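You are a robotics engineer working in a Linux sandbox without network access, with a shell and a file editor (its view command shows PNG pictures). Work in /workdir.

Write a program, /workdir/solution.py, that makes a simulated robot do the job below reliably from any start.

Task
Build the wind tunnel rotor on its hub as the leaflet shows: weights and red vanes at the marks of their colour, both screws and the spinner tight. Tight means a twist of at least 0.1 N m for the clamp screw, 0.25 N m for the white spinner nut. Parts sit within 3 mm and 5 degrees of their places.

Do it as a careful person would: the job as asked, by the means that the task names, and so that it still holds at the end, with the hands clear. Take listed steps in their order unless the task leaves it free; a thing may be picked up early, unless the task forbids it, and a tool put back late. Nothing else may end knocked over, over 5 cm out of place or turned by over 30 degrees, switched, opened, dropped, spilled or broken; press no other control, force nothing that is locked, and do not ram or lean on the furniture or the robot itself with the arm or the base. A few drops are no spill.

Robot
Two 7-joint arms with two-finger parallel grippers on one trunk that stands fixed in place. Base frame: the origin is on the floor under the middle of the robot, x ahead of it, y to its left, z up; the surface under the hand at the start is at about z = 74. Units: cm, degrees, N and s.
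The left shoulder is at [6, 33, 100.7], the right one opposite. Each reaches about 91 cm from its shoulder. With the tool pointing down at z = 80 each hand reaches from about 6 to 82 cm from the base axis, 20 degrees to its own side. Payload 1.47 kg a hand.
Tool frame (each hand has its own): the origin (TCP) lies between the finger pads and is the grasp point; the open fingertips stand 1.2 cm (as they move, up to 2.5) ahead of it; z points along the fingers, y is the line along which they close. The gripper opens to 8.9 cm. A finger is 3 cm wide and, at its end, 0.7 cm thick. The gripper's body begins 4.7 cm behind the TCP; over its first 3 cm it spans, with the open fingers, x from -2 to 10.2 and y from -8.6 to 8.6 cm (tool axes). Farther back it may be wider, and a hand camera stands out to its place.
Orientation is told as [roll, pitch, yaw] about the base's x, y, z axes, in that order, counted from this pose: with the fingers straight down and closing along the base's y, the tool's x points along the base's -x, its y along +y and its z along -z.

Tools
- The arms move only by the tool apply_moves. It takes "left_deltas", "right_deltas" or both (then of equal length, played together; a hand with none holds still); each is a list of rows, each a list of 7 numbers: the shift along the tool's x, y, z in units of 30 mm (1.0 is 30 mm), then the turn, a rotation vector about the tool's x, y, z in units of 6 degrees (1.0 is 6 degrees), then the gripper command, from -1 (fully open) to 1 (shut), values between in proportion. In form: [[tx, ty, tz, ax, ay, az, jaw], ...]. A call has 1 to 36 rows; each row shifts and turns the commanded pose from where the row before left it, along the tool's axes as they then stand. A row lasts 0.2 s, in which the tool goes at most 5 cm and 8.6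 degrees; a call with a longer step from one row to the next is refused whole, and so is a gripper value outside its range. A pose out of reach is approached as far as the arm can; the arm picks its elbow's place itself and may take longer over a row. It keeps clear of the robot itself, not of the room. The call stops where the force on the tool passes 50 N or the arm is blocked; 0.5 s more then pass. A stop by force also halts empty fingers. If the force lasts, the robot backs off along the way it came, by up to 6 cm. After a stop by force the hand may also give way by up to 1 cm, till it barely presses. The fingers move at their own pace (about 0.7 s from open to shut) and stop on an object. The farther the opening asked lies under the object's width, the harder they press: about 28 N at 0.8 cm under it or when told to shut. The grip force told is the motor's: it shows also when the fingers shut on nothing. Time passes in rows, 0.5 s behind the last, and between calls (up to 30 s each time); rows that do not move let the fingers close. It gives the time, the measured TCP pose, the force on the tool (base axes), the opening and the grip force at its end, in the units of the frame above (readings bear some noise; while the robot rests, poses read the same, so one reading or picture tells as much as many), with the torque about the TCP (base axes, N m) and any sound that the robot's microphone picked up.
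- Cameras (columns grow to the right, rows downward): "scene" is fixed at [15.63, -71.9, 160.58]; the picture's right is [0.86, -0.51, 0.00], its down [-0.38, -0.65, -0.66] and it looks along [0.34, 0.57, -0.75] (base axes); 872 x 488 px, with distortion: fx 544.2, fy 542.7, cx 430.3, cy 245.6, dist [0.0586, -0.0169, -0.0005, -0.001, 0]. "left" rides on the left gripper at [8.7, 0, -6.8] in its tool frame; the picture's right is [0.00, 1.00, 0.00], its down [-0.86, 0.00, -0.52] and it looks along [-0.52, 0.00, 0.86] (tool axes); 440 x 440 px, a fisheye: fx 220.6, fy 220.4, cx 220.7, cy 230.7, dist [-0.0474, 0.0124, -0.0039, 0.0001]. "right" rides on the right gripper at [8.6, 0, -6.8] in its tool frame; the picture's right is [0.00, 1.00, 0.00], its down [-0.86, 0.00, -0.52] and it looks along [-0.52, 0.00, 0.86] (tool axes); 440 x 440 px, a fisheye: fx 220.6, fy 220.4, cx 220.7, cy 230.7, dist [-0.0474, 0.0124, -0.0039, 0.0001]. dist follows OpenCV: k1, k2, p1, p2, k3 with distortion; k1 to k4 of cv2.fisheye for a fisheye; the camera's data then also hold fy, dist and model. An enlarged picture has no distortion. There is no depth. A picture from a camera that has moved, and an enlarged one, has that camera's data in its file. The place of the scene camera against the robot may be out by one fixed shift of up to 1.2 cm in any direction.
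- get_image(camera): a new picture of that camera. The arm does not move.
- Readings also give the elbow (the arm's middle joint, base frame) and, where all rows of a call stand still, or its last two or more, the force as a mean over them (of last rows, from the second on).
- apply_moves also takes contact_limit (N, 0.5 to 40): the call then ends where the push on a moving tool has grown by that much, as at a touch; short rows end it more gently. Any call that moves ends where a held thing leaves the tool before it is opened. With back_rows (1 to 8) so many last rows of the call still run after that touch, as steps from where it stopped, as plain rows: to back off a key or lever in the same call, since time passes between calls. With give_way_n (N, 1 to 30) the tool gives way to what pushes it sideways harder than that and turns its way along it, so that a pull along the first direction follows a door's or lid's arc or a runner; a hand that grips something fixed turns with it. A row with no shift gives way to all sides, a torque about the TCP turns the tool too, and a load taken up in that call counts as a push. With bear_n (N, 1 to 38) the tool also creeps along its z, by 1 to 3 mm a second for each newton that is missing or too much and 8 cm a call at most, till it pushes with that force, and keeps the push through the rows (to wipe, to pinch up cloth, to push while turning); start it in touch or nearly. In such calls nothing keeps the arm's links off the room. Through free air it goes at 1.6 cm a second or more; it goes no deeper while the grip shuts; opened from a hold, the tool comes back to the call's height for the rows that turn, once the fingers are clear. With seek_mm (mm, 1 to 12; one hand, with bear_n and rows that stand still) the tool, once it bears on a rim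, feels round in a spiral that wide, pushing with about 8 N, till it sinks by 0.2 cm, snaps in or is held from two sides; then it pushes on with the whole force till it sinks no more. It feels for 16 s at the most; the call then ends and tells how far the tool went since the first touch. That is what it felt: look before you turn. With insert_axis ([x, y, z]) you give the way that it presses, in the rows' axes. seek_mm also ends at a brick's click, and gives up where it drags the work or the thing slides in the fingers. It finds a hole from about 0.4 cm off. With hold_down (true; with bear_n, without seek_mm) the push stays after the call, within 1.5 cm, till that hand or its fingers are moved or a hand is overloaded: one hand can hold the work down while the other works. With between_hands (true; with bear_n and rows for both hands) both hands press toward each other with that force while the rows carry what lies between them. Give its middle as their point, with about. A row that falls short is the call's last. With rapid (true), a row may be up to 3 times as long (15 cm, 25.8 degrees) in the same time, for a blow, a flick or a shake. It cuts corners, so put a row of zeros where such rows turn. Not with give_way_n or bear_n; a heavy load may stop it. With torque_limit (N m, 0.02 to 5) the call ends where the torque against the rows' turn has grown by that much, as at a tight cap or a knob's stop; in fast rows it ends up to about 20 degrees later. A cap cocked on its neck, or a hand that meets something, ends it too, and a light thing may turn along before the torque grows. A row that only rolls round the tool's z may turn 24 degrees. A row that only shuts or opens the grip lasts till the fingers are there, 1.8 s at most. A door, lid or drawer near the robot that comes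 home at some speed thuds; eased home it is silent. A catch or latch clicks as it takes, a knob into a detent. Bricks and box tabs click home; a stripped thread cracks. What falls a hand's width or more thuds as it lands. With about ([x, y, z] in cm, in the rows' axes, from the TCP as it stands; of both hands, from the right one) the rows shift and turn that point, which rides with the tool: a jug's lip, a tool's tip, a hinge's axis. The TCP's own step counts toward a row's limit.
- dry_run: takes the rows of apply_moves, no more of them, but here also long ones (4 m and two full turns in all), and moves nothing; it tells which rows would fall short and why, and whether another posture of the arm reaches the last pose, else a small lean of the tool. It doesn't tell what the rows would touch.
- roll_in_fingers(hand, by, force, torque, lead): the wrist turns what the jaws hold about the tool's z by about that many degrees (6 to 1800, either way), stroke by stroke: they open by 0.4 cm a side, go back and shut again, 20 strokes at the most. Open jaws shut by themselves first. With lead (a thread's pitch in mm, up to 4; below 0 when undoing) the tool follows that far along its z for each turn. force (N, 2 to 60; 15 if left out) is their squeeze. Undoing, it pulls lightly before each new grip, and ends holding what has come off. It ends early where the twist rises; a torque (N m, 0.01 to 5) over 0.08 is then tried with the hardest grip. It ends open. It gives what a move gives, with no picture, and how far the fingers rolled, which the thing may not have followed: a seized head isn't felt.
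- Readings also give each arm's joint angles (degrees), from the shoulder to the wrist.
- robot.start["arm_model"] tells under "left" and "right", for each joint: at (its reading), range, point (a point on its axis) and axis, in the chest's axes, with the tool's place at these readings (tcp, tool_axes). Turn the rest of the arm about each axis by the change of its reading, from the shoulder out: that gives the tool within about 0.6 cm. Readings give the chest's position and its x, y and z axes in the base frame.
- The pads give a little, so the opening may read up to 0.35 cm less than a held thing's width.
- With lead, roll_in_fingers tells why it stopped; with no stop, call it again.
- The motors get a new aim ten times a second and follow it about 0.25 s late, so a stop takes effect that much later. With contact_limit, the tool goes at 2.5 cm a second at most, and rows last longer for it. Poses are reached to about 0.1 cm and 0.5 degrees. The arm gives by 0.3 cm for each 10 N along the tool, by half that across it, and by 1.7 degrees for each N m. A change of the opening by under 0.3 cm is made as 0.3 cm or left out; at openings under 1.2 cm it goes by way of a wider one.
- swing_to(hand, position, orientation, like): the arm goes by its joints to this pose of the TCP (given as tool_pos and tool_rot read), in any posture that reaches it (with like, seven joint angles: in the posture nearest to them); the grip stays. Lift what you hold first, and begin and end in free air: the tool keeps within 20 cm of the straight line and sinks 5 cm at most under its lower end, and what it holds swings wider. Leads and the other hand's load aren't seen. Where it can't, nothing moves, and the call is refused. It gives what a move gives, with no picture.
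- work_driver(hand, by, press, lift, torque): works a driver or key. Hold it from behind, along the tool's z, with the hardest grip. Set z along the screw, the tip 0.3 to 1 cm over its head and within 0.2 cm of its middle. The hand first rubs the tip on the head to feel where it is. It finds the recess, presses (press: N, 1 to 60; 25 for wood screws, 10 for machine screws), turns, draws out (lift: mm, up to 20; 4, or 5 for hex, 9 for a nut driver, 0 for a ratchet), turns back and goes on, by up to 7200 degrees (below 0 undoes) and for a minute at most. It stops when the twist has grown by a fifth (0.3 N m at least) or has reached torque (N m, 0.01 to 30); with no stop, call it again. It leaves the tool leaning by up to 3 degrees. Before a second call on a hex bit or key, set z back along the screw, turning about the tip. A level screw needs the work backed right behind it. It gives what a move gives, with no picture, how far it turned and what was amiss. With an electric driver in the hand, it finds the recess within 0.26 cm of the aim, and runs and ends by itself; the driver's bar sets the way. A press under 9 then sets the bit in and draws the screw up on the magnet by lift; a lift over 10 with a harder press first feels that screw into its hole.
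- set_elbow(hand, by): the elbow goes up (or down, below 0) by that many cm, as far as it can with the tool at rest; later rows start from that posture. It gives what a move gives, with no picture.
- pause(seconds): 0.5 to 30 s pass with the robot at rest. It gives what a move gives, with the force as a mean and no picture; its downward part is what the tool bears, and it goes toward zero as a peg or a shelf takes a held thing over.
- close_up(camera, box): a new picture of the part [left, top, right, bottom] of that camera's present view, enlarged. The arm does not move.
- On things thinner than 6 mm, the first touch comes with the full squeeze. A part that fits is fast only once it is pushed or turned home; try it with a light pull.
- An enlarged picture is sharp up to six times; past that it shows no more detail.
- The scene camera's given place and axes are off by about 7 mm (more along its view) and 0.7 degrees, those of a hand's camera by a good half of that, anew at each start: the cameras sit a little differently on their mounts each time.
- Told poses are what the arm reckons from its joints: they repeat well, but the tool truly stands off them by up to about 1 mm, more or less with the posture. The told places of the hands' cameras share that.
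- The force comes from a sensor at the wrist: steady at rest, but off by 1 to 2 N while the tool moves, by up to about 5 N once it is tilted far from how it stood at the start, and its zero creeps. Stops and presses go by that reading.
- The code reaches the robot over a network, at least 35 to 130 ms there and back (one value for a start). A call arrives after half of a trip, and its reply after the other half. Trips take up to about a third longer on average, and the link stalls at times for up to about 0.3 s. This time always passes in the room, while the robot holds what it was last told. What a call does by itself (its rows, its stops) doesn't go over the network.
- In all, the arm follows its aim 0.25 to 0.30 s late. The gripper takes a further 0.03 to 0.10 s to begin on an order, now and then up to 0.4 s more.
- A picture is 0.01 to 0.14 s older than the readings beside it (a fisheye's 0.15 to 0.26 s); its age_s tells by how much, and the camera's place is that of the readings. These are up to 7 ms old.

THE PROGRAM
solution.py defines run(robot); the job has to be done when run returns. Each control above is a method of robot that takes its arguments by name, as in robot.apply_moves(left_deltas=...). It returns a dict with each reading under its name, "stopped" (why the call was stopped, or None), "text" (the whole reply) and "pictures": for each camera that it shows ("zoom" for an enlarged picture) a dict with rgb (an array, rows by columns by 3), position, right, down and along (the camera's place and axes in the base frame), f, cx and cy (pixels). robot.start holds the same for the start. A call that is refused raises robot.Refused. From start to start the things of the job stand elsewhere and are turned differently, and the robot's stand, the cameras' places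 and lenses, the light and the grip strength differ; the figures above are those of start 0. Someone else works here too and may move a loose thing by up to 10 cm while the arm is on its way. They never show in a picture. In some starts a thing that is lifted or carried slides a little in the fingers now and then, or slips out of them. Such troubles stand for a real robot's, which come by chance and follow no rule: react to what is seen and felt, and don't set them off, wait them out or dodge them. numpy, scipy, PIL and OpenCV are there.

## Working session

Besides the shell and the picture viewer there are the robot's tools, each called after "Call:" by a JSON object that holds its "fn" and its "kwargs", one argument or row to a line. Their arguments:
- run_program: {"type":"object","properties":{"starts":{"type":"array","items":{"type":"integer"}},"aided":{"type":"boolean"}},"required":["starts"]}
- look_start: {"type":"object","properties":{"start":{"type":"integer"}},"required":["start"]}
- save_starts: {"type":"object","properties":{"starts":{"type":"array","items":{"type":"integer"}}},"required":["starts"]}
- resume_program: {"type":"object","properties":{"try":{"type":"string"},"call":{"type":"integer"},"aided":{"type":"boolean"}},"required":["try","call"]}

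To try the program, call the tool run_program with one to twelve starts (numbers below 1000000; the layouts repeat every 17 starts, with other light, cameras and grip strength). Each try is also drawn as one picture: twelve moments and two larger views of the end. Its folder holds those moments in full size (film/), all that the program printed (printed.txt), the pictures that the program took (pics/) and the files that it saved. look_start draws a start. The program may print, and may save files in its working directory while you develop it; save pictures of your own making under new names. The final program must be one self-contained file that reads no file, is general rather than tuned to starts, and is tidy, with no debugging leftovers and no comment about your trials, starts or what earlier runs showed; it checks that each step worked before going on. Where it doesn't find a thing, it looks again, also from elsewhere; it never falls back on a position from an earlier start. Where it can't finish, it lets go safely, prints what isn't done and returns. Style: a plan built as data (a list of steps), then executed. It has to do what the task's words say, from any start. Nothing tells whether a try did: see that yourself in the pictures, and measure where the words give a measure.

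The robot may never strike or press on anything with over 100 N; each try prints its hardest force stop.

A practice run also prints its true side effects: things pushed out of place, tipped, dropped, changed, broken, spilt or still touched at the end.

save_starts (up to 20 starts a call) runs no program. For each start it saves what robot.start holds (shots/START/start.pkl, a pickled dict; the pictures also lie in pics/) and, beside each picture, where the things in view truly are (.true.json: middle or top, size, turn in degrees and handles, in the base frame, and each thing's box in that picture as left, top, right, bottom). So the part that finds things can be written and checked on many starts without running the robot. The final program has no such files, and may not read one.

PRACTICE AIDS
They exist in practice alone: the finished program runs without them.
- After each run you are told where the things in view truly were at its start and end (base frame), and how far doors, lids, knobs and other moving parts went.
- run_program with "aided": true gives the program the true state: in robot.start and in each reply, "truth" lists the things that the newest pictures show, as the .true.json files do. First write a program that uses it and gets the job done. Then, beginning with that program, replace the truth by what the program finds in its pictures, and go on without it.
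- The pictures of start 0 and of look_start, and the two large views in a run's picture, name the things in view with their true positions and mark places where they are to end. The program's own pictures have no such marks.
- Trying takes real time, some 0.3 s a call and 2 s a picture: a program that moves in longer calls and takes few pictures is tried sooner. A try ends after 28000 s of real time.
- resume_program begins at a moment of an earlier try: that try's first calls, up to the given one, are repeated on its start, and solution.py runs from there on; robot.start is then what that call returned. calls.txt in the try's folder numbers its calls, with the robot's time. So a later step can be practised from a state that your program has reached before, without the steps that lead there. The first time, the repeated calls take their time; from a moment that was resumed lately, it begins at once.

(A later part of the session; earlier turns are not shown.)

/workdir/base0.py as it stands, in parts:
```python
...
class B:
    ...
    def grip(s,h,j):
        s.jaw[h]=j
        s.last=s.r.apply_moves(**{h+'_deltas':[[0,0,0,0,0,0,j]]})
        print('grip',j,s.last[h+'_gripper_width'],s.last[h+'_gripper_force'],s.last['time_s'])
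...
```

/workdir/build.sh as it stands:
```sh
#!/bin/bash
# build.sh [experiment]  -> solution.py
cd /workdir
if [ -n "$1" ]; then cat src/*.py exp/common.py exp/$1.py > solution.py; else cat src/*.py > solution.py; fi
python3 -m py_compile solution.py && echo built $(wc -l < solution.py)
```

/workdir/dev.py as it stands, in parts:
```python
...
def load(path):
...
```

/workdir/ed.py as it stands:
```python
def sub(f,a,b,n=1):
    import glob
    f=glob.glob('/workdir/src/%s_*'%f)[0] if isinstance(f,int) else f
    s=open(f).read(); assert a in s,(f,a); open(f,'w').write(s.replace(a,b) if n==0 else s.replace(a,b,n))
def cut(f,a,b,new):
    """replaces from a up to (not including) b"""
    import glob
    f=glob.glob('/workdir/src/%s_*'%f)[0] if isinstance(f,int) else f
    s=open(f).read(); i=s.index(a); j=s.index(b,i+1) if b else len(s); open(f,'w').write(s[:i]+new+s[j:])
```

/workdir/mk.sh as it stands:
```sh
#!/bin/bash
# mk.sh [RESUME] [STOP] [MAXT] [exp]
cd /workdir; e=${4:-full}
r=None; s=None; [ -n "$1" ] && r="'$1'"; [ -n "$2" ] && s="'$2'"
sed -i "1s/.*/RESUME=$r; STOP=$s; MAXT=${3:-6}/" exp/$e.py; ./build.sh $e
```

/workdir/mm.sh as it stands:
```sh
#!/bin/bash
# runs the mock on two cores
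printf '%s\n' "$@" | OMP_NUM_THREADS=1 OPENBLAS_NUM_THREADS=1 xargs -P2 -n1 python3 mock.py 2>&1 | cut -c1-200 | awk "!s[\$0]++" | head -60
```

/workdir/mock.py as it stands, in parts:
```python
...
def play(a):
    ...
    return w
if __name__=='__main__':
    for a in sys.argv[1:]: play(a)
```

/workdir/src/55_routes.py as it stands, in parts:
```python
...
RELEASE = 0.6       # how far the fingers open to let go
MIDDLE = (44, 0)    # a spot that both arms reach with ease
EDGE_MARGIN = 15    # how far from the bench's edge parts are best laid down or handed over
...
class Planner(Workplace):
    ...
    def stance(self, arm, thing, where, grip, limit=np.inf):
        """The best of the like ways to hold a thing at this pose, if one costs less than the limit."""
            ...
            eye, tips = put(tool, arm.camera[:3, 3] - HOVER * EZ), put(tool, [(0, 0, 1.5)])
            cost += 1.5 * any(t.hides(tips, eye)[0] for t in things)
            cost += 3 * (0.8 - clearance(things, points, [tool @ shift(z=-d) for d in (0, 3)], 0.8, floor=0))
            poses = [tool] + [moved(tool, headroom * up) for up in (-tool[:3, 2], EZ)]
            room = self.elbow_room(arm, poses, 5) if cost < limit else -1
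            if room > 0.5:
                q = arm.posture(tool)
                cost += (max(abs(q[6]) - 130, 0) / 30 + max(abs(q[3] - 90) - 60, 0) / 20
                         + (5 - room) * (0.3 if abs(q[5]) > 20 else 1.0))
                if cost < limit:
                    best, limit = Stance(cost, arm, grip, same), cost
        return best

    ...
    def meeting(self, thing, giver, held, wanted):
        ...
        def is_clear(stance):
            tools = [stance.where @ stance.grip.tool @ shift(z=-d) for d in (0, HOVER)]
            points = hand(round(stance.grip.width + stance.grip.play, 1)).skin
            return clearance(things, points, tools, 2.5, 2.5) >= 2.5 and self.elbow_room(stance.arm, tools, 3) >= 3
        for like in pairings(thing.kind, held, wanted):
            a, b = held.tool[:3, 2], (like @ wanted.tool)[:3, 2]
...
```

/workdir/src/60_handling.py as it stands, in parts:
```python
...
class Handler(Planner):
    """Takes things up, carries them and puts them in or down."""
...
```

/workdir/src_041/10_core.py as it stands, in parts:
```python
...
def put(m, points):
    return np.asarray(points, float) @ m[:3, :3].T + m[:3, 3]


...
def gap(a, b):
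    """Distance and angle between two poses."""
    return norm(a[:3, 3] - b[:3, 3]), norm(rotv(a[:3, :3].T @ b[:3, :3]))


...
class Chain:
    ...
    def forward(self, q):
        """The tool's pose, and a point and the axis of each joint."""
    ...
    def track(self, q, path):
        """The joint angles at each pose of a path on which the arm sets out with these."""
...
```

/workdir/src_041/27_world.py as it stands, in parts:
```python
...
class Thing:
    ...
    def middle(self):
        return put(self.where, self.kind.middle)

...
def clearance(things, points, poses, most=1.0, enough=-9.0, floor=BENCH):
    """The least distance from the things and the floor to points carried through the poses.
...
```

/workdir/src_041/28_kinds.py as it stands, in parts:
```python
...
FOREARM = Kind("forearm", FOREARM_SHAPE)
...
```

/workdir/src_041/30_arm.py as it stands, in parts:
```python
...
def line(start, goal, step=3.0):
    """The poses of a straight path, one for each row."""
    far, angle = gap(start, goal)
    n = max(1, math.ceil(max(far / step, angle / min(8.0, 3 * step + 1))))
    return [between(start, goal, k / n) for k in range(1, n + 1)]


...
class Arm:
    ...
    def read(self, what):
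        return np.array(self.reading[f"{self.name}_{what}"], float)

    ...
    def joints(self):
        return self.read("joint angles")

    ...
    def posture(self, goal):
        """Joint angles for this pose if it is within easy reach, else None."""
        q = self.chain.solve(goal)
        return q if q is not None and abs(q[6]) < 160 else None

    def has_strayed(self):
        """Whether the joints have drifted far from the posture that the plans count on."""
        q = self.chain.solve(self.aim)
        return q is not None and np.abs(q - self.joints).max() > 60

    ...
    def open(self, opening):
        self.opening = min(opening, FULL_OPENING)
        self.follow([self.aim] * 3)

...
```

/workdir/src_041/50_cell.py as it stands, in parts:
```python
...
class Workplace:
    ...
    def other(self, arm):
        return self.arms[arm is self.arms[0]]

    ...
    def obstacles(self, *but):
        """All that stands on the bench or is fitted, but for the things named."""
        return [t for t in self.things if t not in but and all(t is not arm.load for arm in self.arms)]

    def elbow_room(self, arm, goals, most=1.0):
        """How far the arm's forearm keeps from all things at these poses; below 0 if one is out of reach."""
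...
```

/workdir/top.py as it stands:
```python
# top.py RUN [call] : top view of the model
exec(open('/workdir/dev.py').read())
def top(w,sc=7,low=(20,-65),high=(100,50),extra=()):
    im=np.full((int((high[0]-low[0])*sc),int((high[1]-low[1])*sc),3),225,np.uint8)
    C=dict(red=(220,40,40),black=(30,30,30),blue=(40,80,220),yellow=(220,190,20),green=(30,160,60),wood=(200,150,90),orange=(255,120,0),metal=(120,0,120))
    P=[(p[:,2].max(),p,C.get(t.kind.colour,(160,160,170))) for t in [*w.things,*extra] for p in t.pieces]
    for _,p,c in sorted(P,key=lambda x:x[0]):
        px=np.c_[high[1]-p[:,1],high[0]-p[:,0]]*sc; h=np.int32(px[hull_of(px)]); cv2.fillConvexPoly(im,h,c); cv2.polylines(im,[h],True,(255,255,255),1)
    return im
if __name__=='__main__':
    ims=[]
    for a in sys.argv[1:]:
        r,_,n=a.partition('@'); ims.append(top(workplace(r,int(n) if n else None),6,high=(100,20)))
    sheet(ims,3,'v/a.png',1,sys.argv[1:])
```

```bash
cd /workdir && export OMP_NUM_THREADS=1 && cat > t80.py <<'E'
import sys
A=sys.argv[1:]; sys.argv=sys.argv[:1]
exec(open('mock.py').read().split("if __name__=='__main__':\n    for a")[0])
_ho=Handler.hand_over
def ho(s,g,t):
    print('meet',g.arm.load.kind.name,g.arm.name,put(g.where,g.arm.load.kind.middle).round(1),'giver q',g.arm.posture(g.where@g.grip.tool).round(),'taker q',t.arm.posture(t.where@t.grip.tool).round())
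    try: _ho(s,g,t)
    except Trouble as e:
        a=t.arm; print('  TROUBLE',e,'q',a.joints.round(),'giver',g.arm.joints.round())
        Q=list(a.chain.track(a.joints,line(a.aim,t.where@t.grip.tool)))
        print([(x.kind.name,round(clearance([x],FOREARM.skin,map(a.chain.forearm,Q),5,floor=0),1)) for x in s.obstacles()+g.arm.bulk if clearance([x],FOREARM.skin,map(a.chain.forearm,Q),5,floor=0)<4], Q[-1].round())
        raise
Handler.hand_over=ho
for a in A: play(a)
E
python3 t80.py 6 & python3 t80.py 2:1000; wait
```

```text
6 ok 59s calls 390 rows 4511 swings 18 aside 0 forearm 0.4 high [ 7. 13.] 
    black vane 6: no clear way -0.11 x1 
    black vane 6: the right forearm has no room on the way to the black vane x1
2:1000 FAIL fit black vane 6 86s calls 471 rows 4541 swings 11 aside 1 forearm 2.4 high [ 5. 11.] 
    black vane 6: there is no way to bring the black vane to its place x10
```

View /workdir/v/m_2_1000.png

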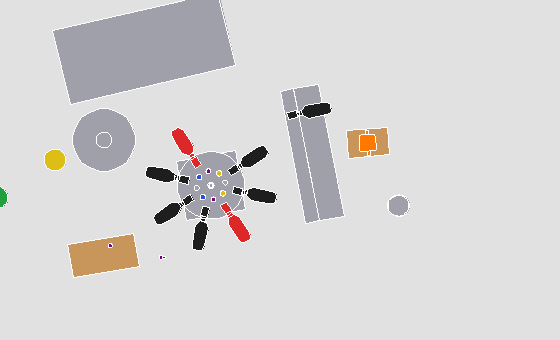

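```bash
cd /workdir && export OMP_NUM_THREADS=1 && sed -i 's/^_ho=/import builtins\ndef print(*a,**k): builtins.print(*a,file=sys.stderr)\n_ho=/' t80.py && python3 t80.py 6 2>&1 | cut -c1-260 & cd /workdir; OMP_NUM_THREADS=1 python3 t80.py 6:1000 2>&1 | cut -c1-260; wait
```

```text
meet black vane right [52.6 16.8 84.2] giver q [ 32.  29.  22. 117.  36.   0. 127.] taker q [ -0.  16.   1. 118.  36.  68. -45.]
meet black vane right [55.6 -6.2 85.6] giver q [ 21.  10.   2. 134.  84.  27.  30.] taker q [ 35.  17.   5. 123.  84.  16. -46.]
fit black vane 6: the right forearm has no room on the way to the black vane
meet black vane right [42.3 -7.2 87.3] giver q [ 11.   6.   1. 134.  72.  56. -41.] taker q [ 39.   2.  -0. 140.  93.  39. -40.]
meet screw left [ 57.5 -12.1  89.1] giver q [  23.   46.    5.   72.   45.   69. -108.] taker q [ 11.   7.   1. 127.  70.  36.  72.]
6:1000 ok 52s calls 380 rows 4279 swings 18 aside 0 forearm 0.5 high [ 8. 17.] 
    black vane 6: the right forearm has no room on the way to the black vane x1
meet black vane right [55.6  8.8 84.2] giver q [ 34.  23.  12. 119.  68.   9.  93.] taker q [  8.  22.   2. 110.  39.  65. -37.]
meet black vane left [50.2  2.3 82.6] giver q [ 17.  24.   4. 114.  60.  44.  32.] taker q [  11.   17.   22.  139.   -3.  -16. -129.]
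fit black vane 6: the right forearm has no room on the way to the black vane
meet black vane right [55.1  7.5 88.1] giver q [ 33.  19.   0. 130. 139.  52. 110.] taker q [ -3.  47.   5.  84.  61.  96. -44.]
meet black vane left [49.8  9.1 81.9] giver q [ 16.  13.   2. 127.  49.  41. -20.] taker q [ 37.  19.   4. 121.  52.  28.  -3.]
meet screw left [58.5  6.9 89.1] giver q [   6.   36.    3.   86.   42.   77. -123.] taker q [ 29.  21.   6. 111.  68.  20.  89.]
6 ok 61s calls 390 rows 4511 swings 18 aside 0 forearm 0.4 high [ 7. 13.] 
    black vane 6: no clear way -0.11 x1 
    black vane 6: the right forearm has no room on the way to the black vane x1
```

```bash
cd /workdir && export OMP_NUM_THREADS=1 && cat > /tmp/e.py <<'E'
from ed import *
sub(55,'''            return clearance(things, points, tools, 2.5, 2.5) >= 2.5 and self.elbow_room(stance.arm, tools, 3) >= 3
''','''            return (clearance(things, points, tools, 2.5, 2.5) >= 2.5 and self.elbow_room(stance.arm, tools, 3) >= 3
                    and (stance.arm is giver or all(abs(taker.posture(tool)[5]) > BENT for tool in tools)))
''')
sub(55,"if abs(q[5]) > 20 else","if abs(q[5]) > BENT else")
sub(55,"MIDDLE = (44, 0) ","BENT = 20           # with a wrist that is bent less, the elbow's place is hard to foresee\nMIDDLE = (44, 0) ")
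E
PYTHONPATH=. python3 /tmp/e.py && ./mm.sh 6 6:1000 0 1 2 3 4 5 7 8 9 10 11 12 13 14 15 16
```

```text
6:1000 ok 52s calls 381 rows 4296 swings 18 aside 0 forearm 0.5 high [ 8. 17.] 
    black vane 6: the right forearm has no room on the way to the black vane x1
6 ok 63s calls 390 rows 4508 swings 17 aside 0 forearm 0.4 high [ 7. 13.] 
    black vane 6: no clear way -0.11 x1 
0 ok 55s calls 378 rows 4197 swings 13 aside 1 forearm 2.9 high [ 7. 11.]
1 ok 73s calls 438 rows 5131 swings 16 aside 2 forearm 2.8 high [ 7. 11.]
2 ok 59s calls 391 rows 4369 swings 14 aside 1 forearm 4.2 high [ 7. 14.]
3 ok 57s calls 400 rows 4501 swings 13 aside 2 forearm 2.8 high [ 7. 11.]
4 ok 71s calls 397 rows 4384 swings 14 aside 2 forearm 5.0 high [ 6. 12.]
5 ok 53s calls 381 rows 4412 swings 12 aside 1 forearm 2.0 high [ 7. 13.]
7 ok 63s calls 440 rows 5068 swings 23 aside 3 forearm 3.1 high [ 6. 12.] 
8 ok 64s calls 421 rows 4804 swings 14 aside 2 forearm 2.6 high [ 7. 13.]
9 ok 50s calls 360 rows 4100 swings 13 aside 1 forearm 5.0 high [ 7. 11.]
10 ok 50s calls 380 rows 4274 swings 16 aside 1 forearm 5.0 high [ 7. 11.]
11 ok 54s calls 369 rows 4300 swings 16 aside 1 forearm 5.0 high [ 6. 13.]
12 ok 58s calls 401 rows 4581 swings 12 aside 2 forearm 1.7 high [ 7. 11.]
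13 ok 51s calls 388 rows 4380 swings 14 aside 1 forearm 1.4 high [ 6. 12.]
14 ok 61s calls 415 rows 4819 swings 17 aside 2 forearm 2.6 high [ 6. 11.]
15 ok 51s calls 372 rows 4303 swings 16 aside 0 forearm 5.0 high [ 7. 12.]
16 ok 61s calls 426 rows 4861 swings 19 aside 2 forearm 3.1 high [ 7. 13.]
```

```bash
cd /workdir && export OMP_NUM_THREADS=1 && cat >> t80.py <<'E'
E
python3 - <<'E'
s=open('/workdir/t80.py').read()
s=s.replace("for a in A: play(a)",'''_rf=Handler.reach_for
def rf(s,a,thing,grip):
    try: _rf(s,a,thing,grip)
    except Trouble as e:
        goal=thing.where@grip.tool
        Q=list(a.chain.track(a.joints,line(a.aim,goal)))
        print('RF',thing.middle.round(1),'now',a.joints.round(),'plan hover',a.posture(a.aim),'plan',a.posture(goal),'tracked',Q[-1].round(),gap(a.chain.forward(Q[-1])[0],goal))
        print([(x.kind.name,round(clearance([x],FOREARM.skin,map(a.chain.forearm,Q),5,floor=0),1)) for x in s.obstacles()+s.other(a).bulk if clearance([x],FOREARM.skin,map(a.chain.forearm,Q),5,floor=0)<4],clearance([],FOREARM.skin,map(a.chain.forearm,Q),5))
        raise
Handler.reach_for=rf
for a in A: play(a)''')
open('/workdir/t80.py','w').write(s)
E
python3 t80.py 6 2>&1 | cut -c1-360 & OMP_NUM_THREADS=1 python3 t80.py 6:1000 2>&1 | cut -c1-360; wait
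```

```text
meet black vane right [52.6 16.8 84.2] giver q [ 32.  29.  22. 117.  36.   0. 127.] taker q [ -0.  16.   1. 118.  36.  68. -45.]
meet black vane right [72.3 -1.2 84.2] giver q [12. 44.  5. 81. 42. 52. 79.] taker q [15. 44.  5. 78. 41. 53. -6.]
RF [ 82.5 -13.9  75.2] now [-24.  60.  47.  77. -51.  31. -87.] plan hover [   5.955   47.525    4.365   80.611   14.435   22.036 -124.361] plan [   7.351   63.079    4.165   63.486   12.091   23.395 -122.029] tracked [-15.  73.  44.  60. -51.  31. -91.] (0.0022096978754448035, 0.0012536091792230523)
[('driver', -1.7)] 5
fit black vane 6: the right forearm has no room on the way to the black vane
meet black vane right [42.3 -7.2 87.3] giver q [ 11.   6.   1. 134.  72.  56. -41.] taker q [ 39.   2.  -0. 140.  93.  39. -40.]
meet screw left [ 57.5 -12.1  89.1] giver q [  23.   46.    5.   72.   45.   69. -108.] taker q [ 11.   7.   1. 127.  70.  36.  72.]
6:1000 ok 52s calls 381 rows 4296 swings 18 aside 0 forearm 0.5 high [ 8. 17.] 
    black vane 6: the right forearm has no room on the way to the black vane x1
meet black vane right [55.6  8.8 84.2] giver q [ 34.  23.  12. 119.  68.   9.  93.] taker q [  8.  22.   2. 110.  39.  65. -37.]
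meet black vane left [43.5 -3.8 82.6] giver q [ 36.  13.   3. 131.  96.  17.  31.] taker q [ 31.   3.   0. 140.  89.  22. 123.]
RF [ 82.5 -34.9  75.2] now [-40.  55.  43.  84. -40.  26. -97.] plan hover [ -11.227   44.228    5.785   85.914   19.845   21.45  -134.198] plan [  -9.741   58.709    6.005   71.299   16.653   21.206 -131.357] tracked [-32.  67.  39.  69. -41.  26. -98.] (0.001079439878254993, 0.0007430550699905084)
[('driver', -1.3)] 5
fit black vane 6: the right forearm has no room on the way to the black vane
meet black vane right [55.1  7.5 88.1] giver q [ 33.  19.   0. 130. 139.  52. 110.] taker q [ -3.  47.   5.  84.  61.  96. -44.]
meet black vane left [49.8  9.1 81.9] giver q [ 16.  13.   2. 127.  49.  41. -20.] taker q [ 37.  19.   4. 121.  52.  28.  -3.]
meet screw left [58.5  6.9 89.1] giver q [   6.   36.    3.   86.   42.   77. -123.] taker q [ 29.  21.   6. 111.  68.  20.  89.]
6 ok 62s calls 390 rows 4508 swings 17 aside 0 forearm 0.4 high [ 7. 13.] 
    black vane 6: no clear way -0.11 x1 
    black vane 6: the right forearm has no room on the way to the black vane x1
```

```bash
cd /workdir && cat runs/03[2-9]*/printed.txt runs/04*/printed.txt | grep -v "^real\|rotor is built\|^stop" | sed 's/ [0-9]:/:/; s/left\|right/X/' | sort | uniq -c | sort -rn | cut -c1-170 | head -60
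```

```text
     46 X []
     12 fit black vane: the fingers closed to 0.0 cm, which is not the black vane's width
      8 fit clamp disc: no clamp disc is to be seen
      7 fit black vane: the black vane slipped out of the X hand
      5 fit screw: there is no way to bring the screw to its place
      5 fit brass weight: the brass weight slipped out of the X hand
      4 free the hands: the place for the screw is not free
      4 free the hands: the X arm met something on its way
      4 fit screw: the screw slipped out of the X hand
      4 fit screw: no screw is to be seen
      4 fit dowel pin: the fingers closed to 0.0 cm, which is not the dowel pin's width
      4 fit dowel pin: the dowel pin slipped out of the X hand
      4 fit black vane: the X forearm has no room on the way to the black vane
      4 TypeError: 'NoneType' object is not subscriptable
      4   File "solution.py", line 2574, in run
      4   File "solution.py", line 2564, in cycle
      4   File "solution.py", line 2452, in attempt
      4     ~~~~~~^^^^^^^^^^^^
      4     t=w.next_part(CLAMP_SCREW,seat); route=w.route(t,seat); w.take(t,route[0][0]); g=route[0][1]; a=g.arm
      4     if not attempt(robot,'cycle',cycle,i): attempt(robot,'free',w.free_hands)
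      4     action(*arguments)
      4            ~~~~~~~^^^^^^^^^^^^^^^^^^^^^^^
      4                                                                      ~~~~~^^^
      4 
      3 fit yellow ring: the yellow ring slipped out of the X hand
      3 fit screw: the X arm met something on its way
      3 fit blue weight: the blue weight is not where it was
      3 fit black vane: the clamp disc is not where it was
      2 start the spinner on its thread: the spinner slipped out of the X hand
      2 start the spinner on its thread: the spinner is not where it was
      2 fit yellow ring: the yellow ring is not where it was
      2 fit screw: the fingers closed to 1.8 cm, which is not the screw's width
      2 fit screw: the fingers closed to 0.0 cm, which is not the screw's width
      2 fit green ring: the green ring is not where it was
      2 fit green ring: the fingers met something on their way to the green ring
      2 fit black vane: the fingers closed to 1.6 cm, which is not the black vane's width
      2 cycle: there is no way to bring the screw to its place
      2 X_gripper_width: 0.48
      2 X_gripper_width: 0.0
      2 Traceback (most recent call last):
      2 Not done: fit screw 1, fit screw 2, tighten screw 1, tighten screw 2, fit yellow ring 1, fit green ring 1, start the spinner on its thread, tighten the spinner
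      1 time_s: 1986.3
      1 time_s: 1534.8
      1 tighten screw: the screw is not tight; the bit ended -1.8 cm above its depth
      1 start the spinner on its thread: the spinner has not caught its thread
      1 in in real 1238 cpu 120
      1 in in in in cycle: the screw slipped out of the X hand
      1 in in in cycle: the screw slipped out of the X hand
      1 in in cycle: the fingers closed to 0.4 cm, which is not the screw's width
      1 in in Traceback (most recent call last):
      1 in Traceback (most recent call last):
      1 free the hands: the screw slipped out of the X hand
      1 fit yellow ring: the fingers met something on their way to the yellow ring
      1 fit screw: the screw is not where it was
      1 fit screw: the screw is not to be made out in its hole
      1 fit clamp disc: the clamp disc is not where it was
      1 fit clamp disc: the X arm met something on its way
      1 fit blue weight: the blue weight slipped out of the X hand
      1 fit black vane: the yellow ring slipped out of the X hand
      1 fit black vane: the green ring is not where it was
```

```bash
cd /workdir && grep -l "forearm has no room" runs/03[2-9]*/printed.txt runs/04*/printed.txt; echo; grep -c "closed to 0.0 cm, which is not the black" runs/03[2-9]*/printed.txt runs/04*/printed.txt | grep -v ":0"; echo;  grep  "closed to\|met something" runs/03[78]*/printed.txt runs/041*/printed.txt | cut -c1-170
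```

```text
runs/032_start47/printed.txt
runs/033_start57/printed.txt
runs/037_start74/printed.txt
runs/038_start91/printed.txt

runs/032_start47/printed.txt:1
runs/033_start56/printed.txt:1
runs/037_start73/printed.txt:10

runs/037_start71/printed.txt:fit dowel pin 2: the fingers closed to 0.0 cm, which is not the dowel pin's width
runs/037_start73/printed.txt:fit black vane 5: the fingers closed to 0.0 cm, which is not the black vane's width
runs/037_start73/printed.txt:fit black vane 5: the fingers closed to 0.0 cm, which is not the black vane's width
runs/037_start73/printed.txt:fit black vane 5: the fingers closed to 0.0 cm, which is not the black vane's width
runs/037_start73/printed.txt:fit black vane 5: the fingers closed to 0.0 cm, which is not the black vane's width
runs/037_start73/printed.txt:fit black vane 5: the fingers closed to 0.0 cm, which is not the black vane's width
runs/037_start73/printed.txt:fit black vane 5: the fingers closed to 0.0 cm, which is not the black vane's width
runs/037_start73/printed.txt:fit black vane 5: the fingers closed to 0.0 cm, which is not the black vane's width
runs/037_start73/printed.txt:fit black vane 5: the fingers closed to 0.0 cm, which is not the black vane's width
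runs/037_start73/printed.txt:fit black vane 5: the fingers closed to 0.0 cm, which is not the black vane's width
runs/037_start73/printed.txt:fit black vane 5: the fingers closed to 0.0 cm, which is not the black vane's width
runs/037_start79/printed.txt:fit screw 2: the right arm met something on its way
runs/038_start82/printed.txt:fit green ring 1: the fingers met something on their way to the green ring
runs/041_start97/printed.txt:fit screw 2: the right arm met something on its way
```

```bash
cd /workdir && export OMP_NUM_THREADS=1 && cat > /tmp/e.py <<'E'
from ed import *
sub(55,'''            return (clearance(things, points, tools, 2.5, 2.5) >= 2.5 and self.elbow_room(stance.arm, tools, 3) >= 3
                    and (stance.arm is giver or all(abs(taker.posture(tool)[5]) > BENT for tool in tools)))
''','''            return clearance(things, points, tools, 2.5, 2.5) >= 2.5 and self.elbow_room(stance.arm, tools, 3) >= 3
''')
sub(55,"if abs(q[5]) > BENT else","if abs(q[5]) > 20 else")
sub(55,"BENT = 20           # with a wrist that is bent less, the elbow's place is hard to foresee\n","")
sub(30,"np.abs(q - self.joints).max() > 60","np.abs(q - self.joints).max() > 40")
E
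PYTHONPATH=. python3 /tmp/e.py && ./mm.sh 6 6:1000 0 7 13 12
```

```text
6:1000 ok 52s calls 384 rows 4428 swings 19 aside 0 forearm 0.4 high [ 8. 17.] 
    black vane 6: no clear way -0.00 x1
6 ok 57s calls 385 rows 4466 swings 21 aside 0 forearm 0.3 high [ 7. 13.] 
    black vane 6: no clear way -0.07 x1
0 ok 51s calls 382 rows 4297 swings 12 aside 1 forearm 2.9 high [ 7. 11.]
7 ok 63s calls 440 rows 5056 swings 21 aside 3 forearm 3.1 high [ 6. 12.] 
    black vane 6: the right forearm has no room on the way to the black vane x1
13 ok 52s calls 390 rows 4432 swings 16 aside 1 forearm 2.5 high [ 6. 11.]
12 ok 55s calls 402 rows 4583 swings 12 aside 2 forearm 2.6 high [ 7. 11.]
```

```bash
cd /workdir && export OMP_NUM_THREADS=1 && (python3 t80.py 6 2>&1 | cut -c1-360 & python3 t80.py 7 2>&1 | cut -c1-360; wait); sed -n '/^class Chain/,$p' src/10_core.py
```

```text
meet black vane right [55.6  8.8 84.2] giver q [ 34.  23.  12. 119.  68.   9.  93.] taker q [  8.  22.   2. 110.  39.  65. -37.]
meet black vane left [50.2  2.3 82.6] giver q [ 17.  24.   4. 114.  60.  44.  32.] taker q [  11.   17.   22.  139.   -3.  -16. -129.]
meet black vane right [47.1 11.7 83.6] giver q [ 37.  22.   4. 119. 121.  22. 151.] taker q [ -1.  18.   2. 121.  48.  76. -46.]
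meet screw left [58.5  6.9 89.1] giver q [   6.   36.    3.   86.   42.   77. -123.] taker q [ 29.  21.   6. 111.  68.  20.  89.]
6 ok 54s calls 385 rows 4466 swings 21 aside 0 forearm 0.3 high [ 7. 13.] 
    black vane 6: no clear way -0.07 x1
meet red vane left [35.8  8.6 84.2] giver q [ 34. -13.  -5. 159.  85.  20.  65.] taker q [ 37.  18.   3. 118.  52.  47. 157.]
meet black vane right [43.6 11.8 84.2] giver q [ 12.  19.  43. 140.  19. -12. 144.] taker q [  9.   2.   0. 137.  42.  61. -43.]
RF [ 80.1 -37.2  75.2] now [-13.  37.   3. 109. -35.  -8. -68.] plan hover [ -10.553   36.423    6.871  111.285    2.748   -8.704 -103.112] plan [  -8.418   50.977    5.147   95.609    1.913   -7.65  -102.359] tracked [-11.  52.   3.  93. -33.  -7. -70.] (0.000578745737170375, 0.0007056286462704695)
[('driver', -1.0)] 5
fit black vane 6: the right forearm has no room on the way to the black vane
meet black vane right [45.8  9.3 87.3] giver q [ 43.  11.  -0. 129. 129.  25. -54.] taker q [  1.  14.   1. 126.  53.  79. 128.]
meet screw left [53.5 20.9 84.1] giver q [ -2.   8.   1. 137.  76.  42.  51.] taker q [32. 50.  6. 69. 47. 60. 77.]
7 ok 61s calls 440 rows 5056 swings 21 aside 3 forearm 3.1 high [ 6. 12.] 
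    black vane 6: the right forearm has no room on the way to the black vane x1
class Chain:
    """An arm's joints, for judging reach and for choosing which way to turn the wrist."""

    def __init__(self, model, chest):
        self.at = np.array(model["at"], float)
        self.limits = np.array(model["range"], float)
        self.points = put(chest, model["point"])
        self.axes = np.array([unit(chest[:3, :3] @ a) for a in model["axis"]])
        axes = Rotation.from_matrix(np.array(model["tool_axes"]).T).as_matrix()
        self.tool = chest @ pose(model["tcp"], axes)
        self.shoulder = self.points[0]
        self.sense = self.axes[0][2]

    def forward(self, q):
        """The tool's pose, and a point and the axis of each joint."""
        r, t = np.eye(3), np.zeros(3)
        points, axes = np.empty((7, 3)), np.empty((7, 3))
        for i in range(7):
            points[i], axes[i] = r @ self.points[i] + t, r @ self.axes[i]
            r = rotm(axes[i] * (q[i] - self.at[i])) @ r
            t = points[i] - r @ self.points[i]
        return pose(t, r) @ self.tool, points, axes

    def may_reach(self, goal):
        return norm(put(goal, (0, 0, -20)) - self.shoulder) < 74

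    def toward(self, q, goal, wish=np.zeros(7), free=True):
        """Joint angles that bring the tool nearer to the goal, and how far it was from there.

        The free joints turn as little as can be, but for that part of the wish that leaves the tool at rest.
        """
        now, points, axes = self.forward(q)
        error = np.r_[(goal[:3, 3] - now[:3, 3]) / 30, np.radians(rotv(goal[:3, :3] @ now[:3, :3].T))]
        jac = np.vstack([np.cross(axes, now[:3, 3] - points).T / 30, axes.T]) * free
        change = wish + jac.T @ np.linalg.solve(jac @ jac.T + 2e-4 * np.eye(6), np.degrees(error) - jac @ wish)
        q = q + change * min(1.0, 25 / max(np.abs(change).max(), 1e-9))
        q[3] = np.clip(q[3], 26.0, 172.0)      # the elbow, between stretched and folded
        return q, norm(error)

    def track(self, q, path):
        """The joint angles at each pose of a path on which the arm sets out with these."""
        for where in path:
            for _ in range(4):
                wanted, _ = self.toward(q, where)
                q = np.clip(wanted, *self.limits.T)
                q, error = self.toward(q, where, free=q == wanted)
                if error < 0.02:
                    break
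            yield q

    def solve(self, goal, margin=6.0):
        """Joint angles for this pose with the elbow up, or None if it is out of easy reach."""
        if not self.may_reach(goal):
            return None
        q = np.array([self.sense * heading(put(goal, (0, 0, -20)) - self.shoulder), 10, 0, 95, 0, 70, 0], float)
        now, _, axes = self.forward(q)
        q[6] = heading(now[:3, :3].T @ align(goal[:3, 2], now[:3, 2]) @ goal[:3, 0]) * np.sign(axes[6] @ now[:3, 2])
        for step in range(39):
            q, error = self.toward(q, goal, q * (0, 0, -0.5, 0, -0.075, 0, 0) * (step < 11))
            if step > 11 and error < 1e-3:
                q[6] = wrap(q[6])
                inside = (q[:6] > self.limits[:6, 0] + margin) & (q[:6] < self.limits[:6, 1] - margin)
                return q if inside.all() and q[3] < 168 else None
        return None

    def forearm(self, q):
        """The forearm's pose: its origin is in the wrist, z points to the elbow, and the wrist bends about y."""
        _, points, axes = self.forward(q)
        back = -self.sense * axes[4]
        return pose(points[5], np.column_stack([np.cross(axes[5], back), axes[5], back]))


# ----------------------------------------------------------------- cameras

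class View:
    """An enlarged picture with the place and the lens of its camera."""

    def __init__(self, picture, fix=None):
        self.rgb = picture["rgb"]
        axes = np.column_stack([picture["right"], picture["down"], picture["along"]])
        self.told = pose(picture["position"], Rotation.from_matrix(axes).as_matrix())
        self.f = np.array([picture["f"], picture.get("fy", picture["f"])], float)
        self.centre = np.array([picture["cx"], picture["cy"]], float)
        self.size = np.array(self.rgb.shape[1::-1])
        self.balance = np.ones(3, np.float32)
        self.fingers = []
        self.correct(np.eye(4) if fix is None else fix)

    def correct(self, fix):
        self.pose = self.told @ fix
        self.eye = self.pose[:3, 3]

    def project(self, points, camera=None):
        camera = self.pose if camera is None else camera
        c = (np.asarray(points, float) - camera[:3, 3]) @ camera[:3, :3]
        return c[..., :2] / np.maximum(c[..., 2:], 0.3) * self.f + self.centre

    def rays(self, pixels):
        xy = (np.asarray(pixels, float) - self.centre) / self.f
        c = np.concatenate([xy, np.ones_like(xy[..., :1])], -1) @ self.pose[:3, :3].T
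        return c / np.linalg.norm(c, axis=-1, keepdims=True)

    def at_height(self, pixels, z):
        d = self.rays(pixels)
        return self.eye + d * (z - self.eye[2]) / np.minimum(d[..., 2:], -1e-3)

    def scale(self, point):
        """Pixels per cm at a point."""
        return self.f[0] / max((point - self.eye) @ self.pose[:3, 2], 2.0)

    def shows(self, pixels, border=0):
        return ((pixels >= border) & (pixels <= self.size - 1 - border)).all(-1)
```

```bash
cd /workdir && ./mk.sh "" "" 14 && python3 -c "import ast;ast.parse(open('solution.py').read())" && python3 final.py /tmp/f.py
```

```text
built 2644
unused in put_back {'seat', 'kind'}
unused in is_back {'seat', 'kind'}
once only ['run']
long []
2538 lines
```

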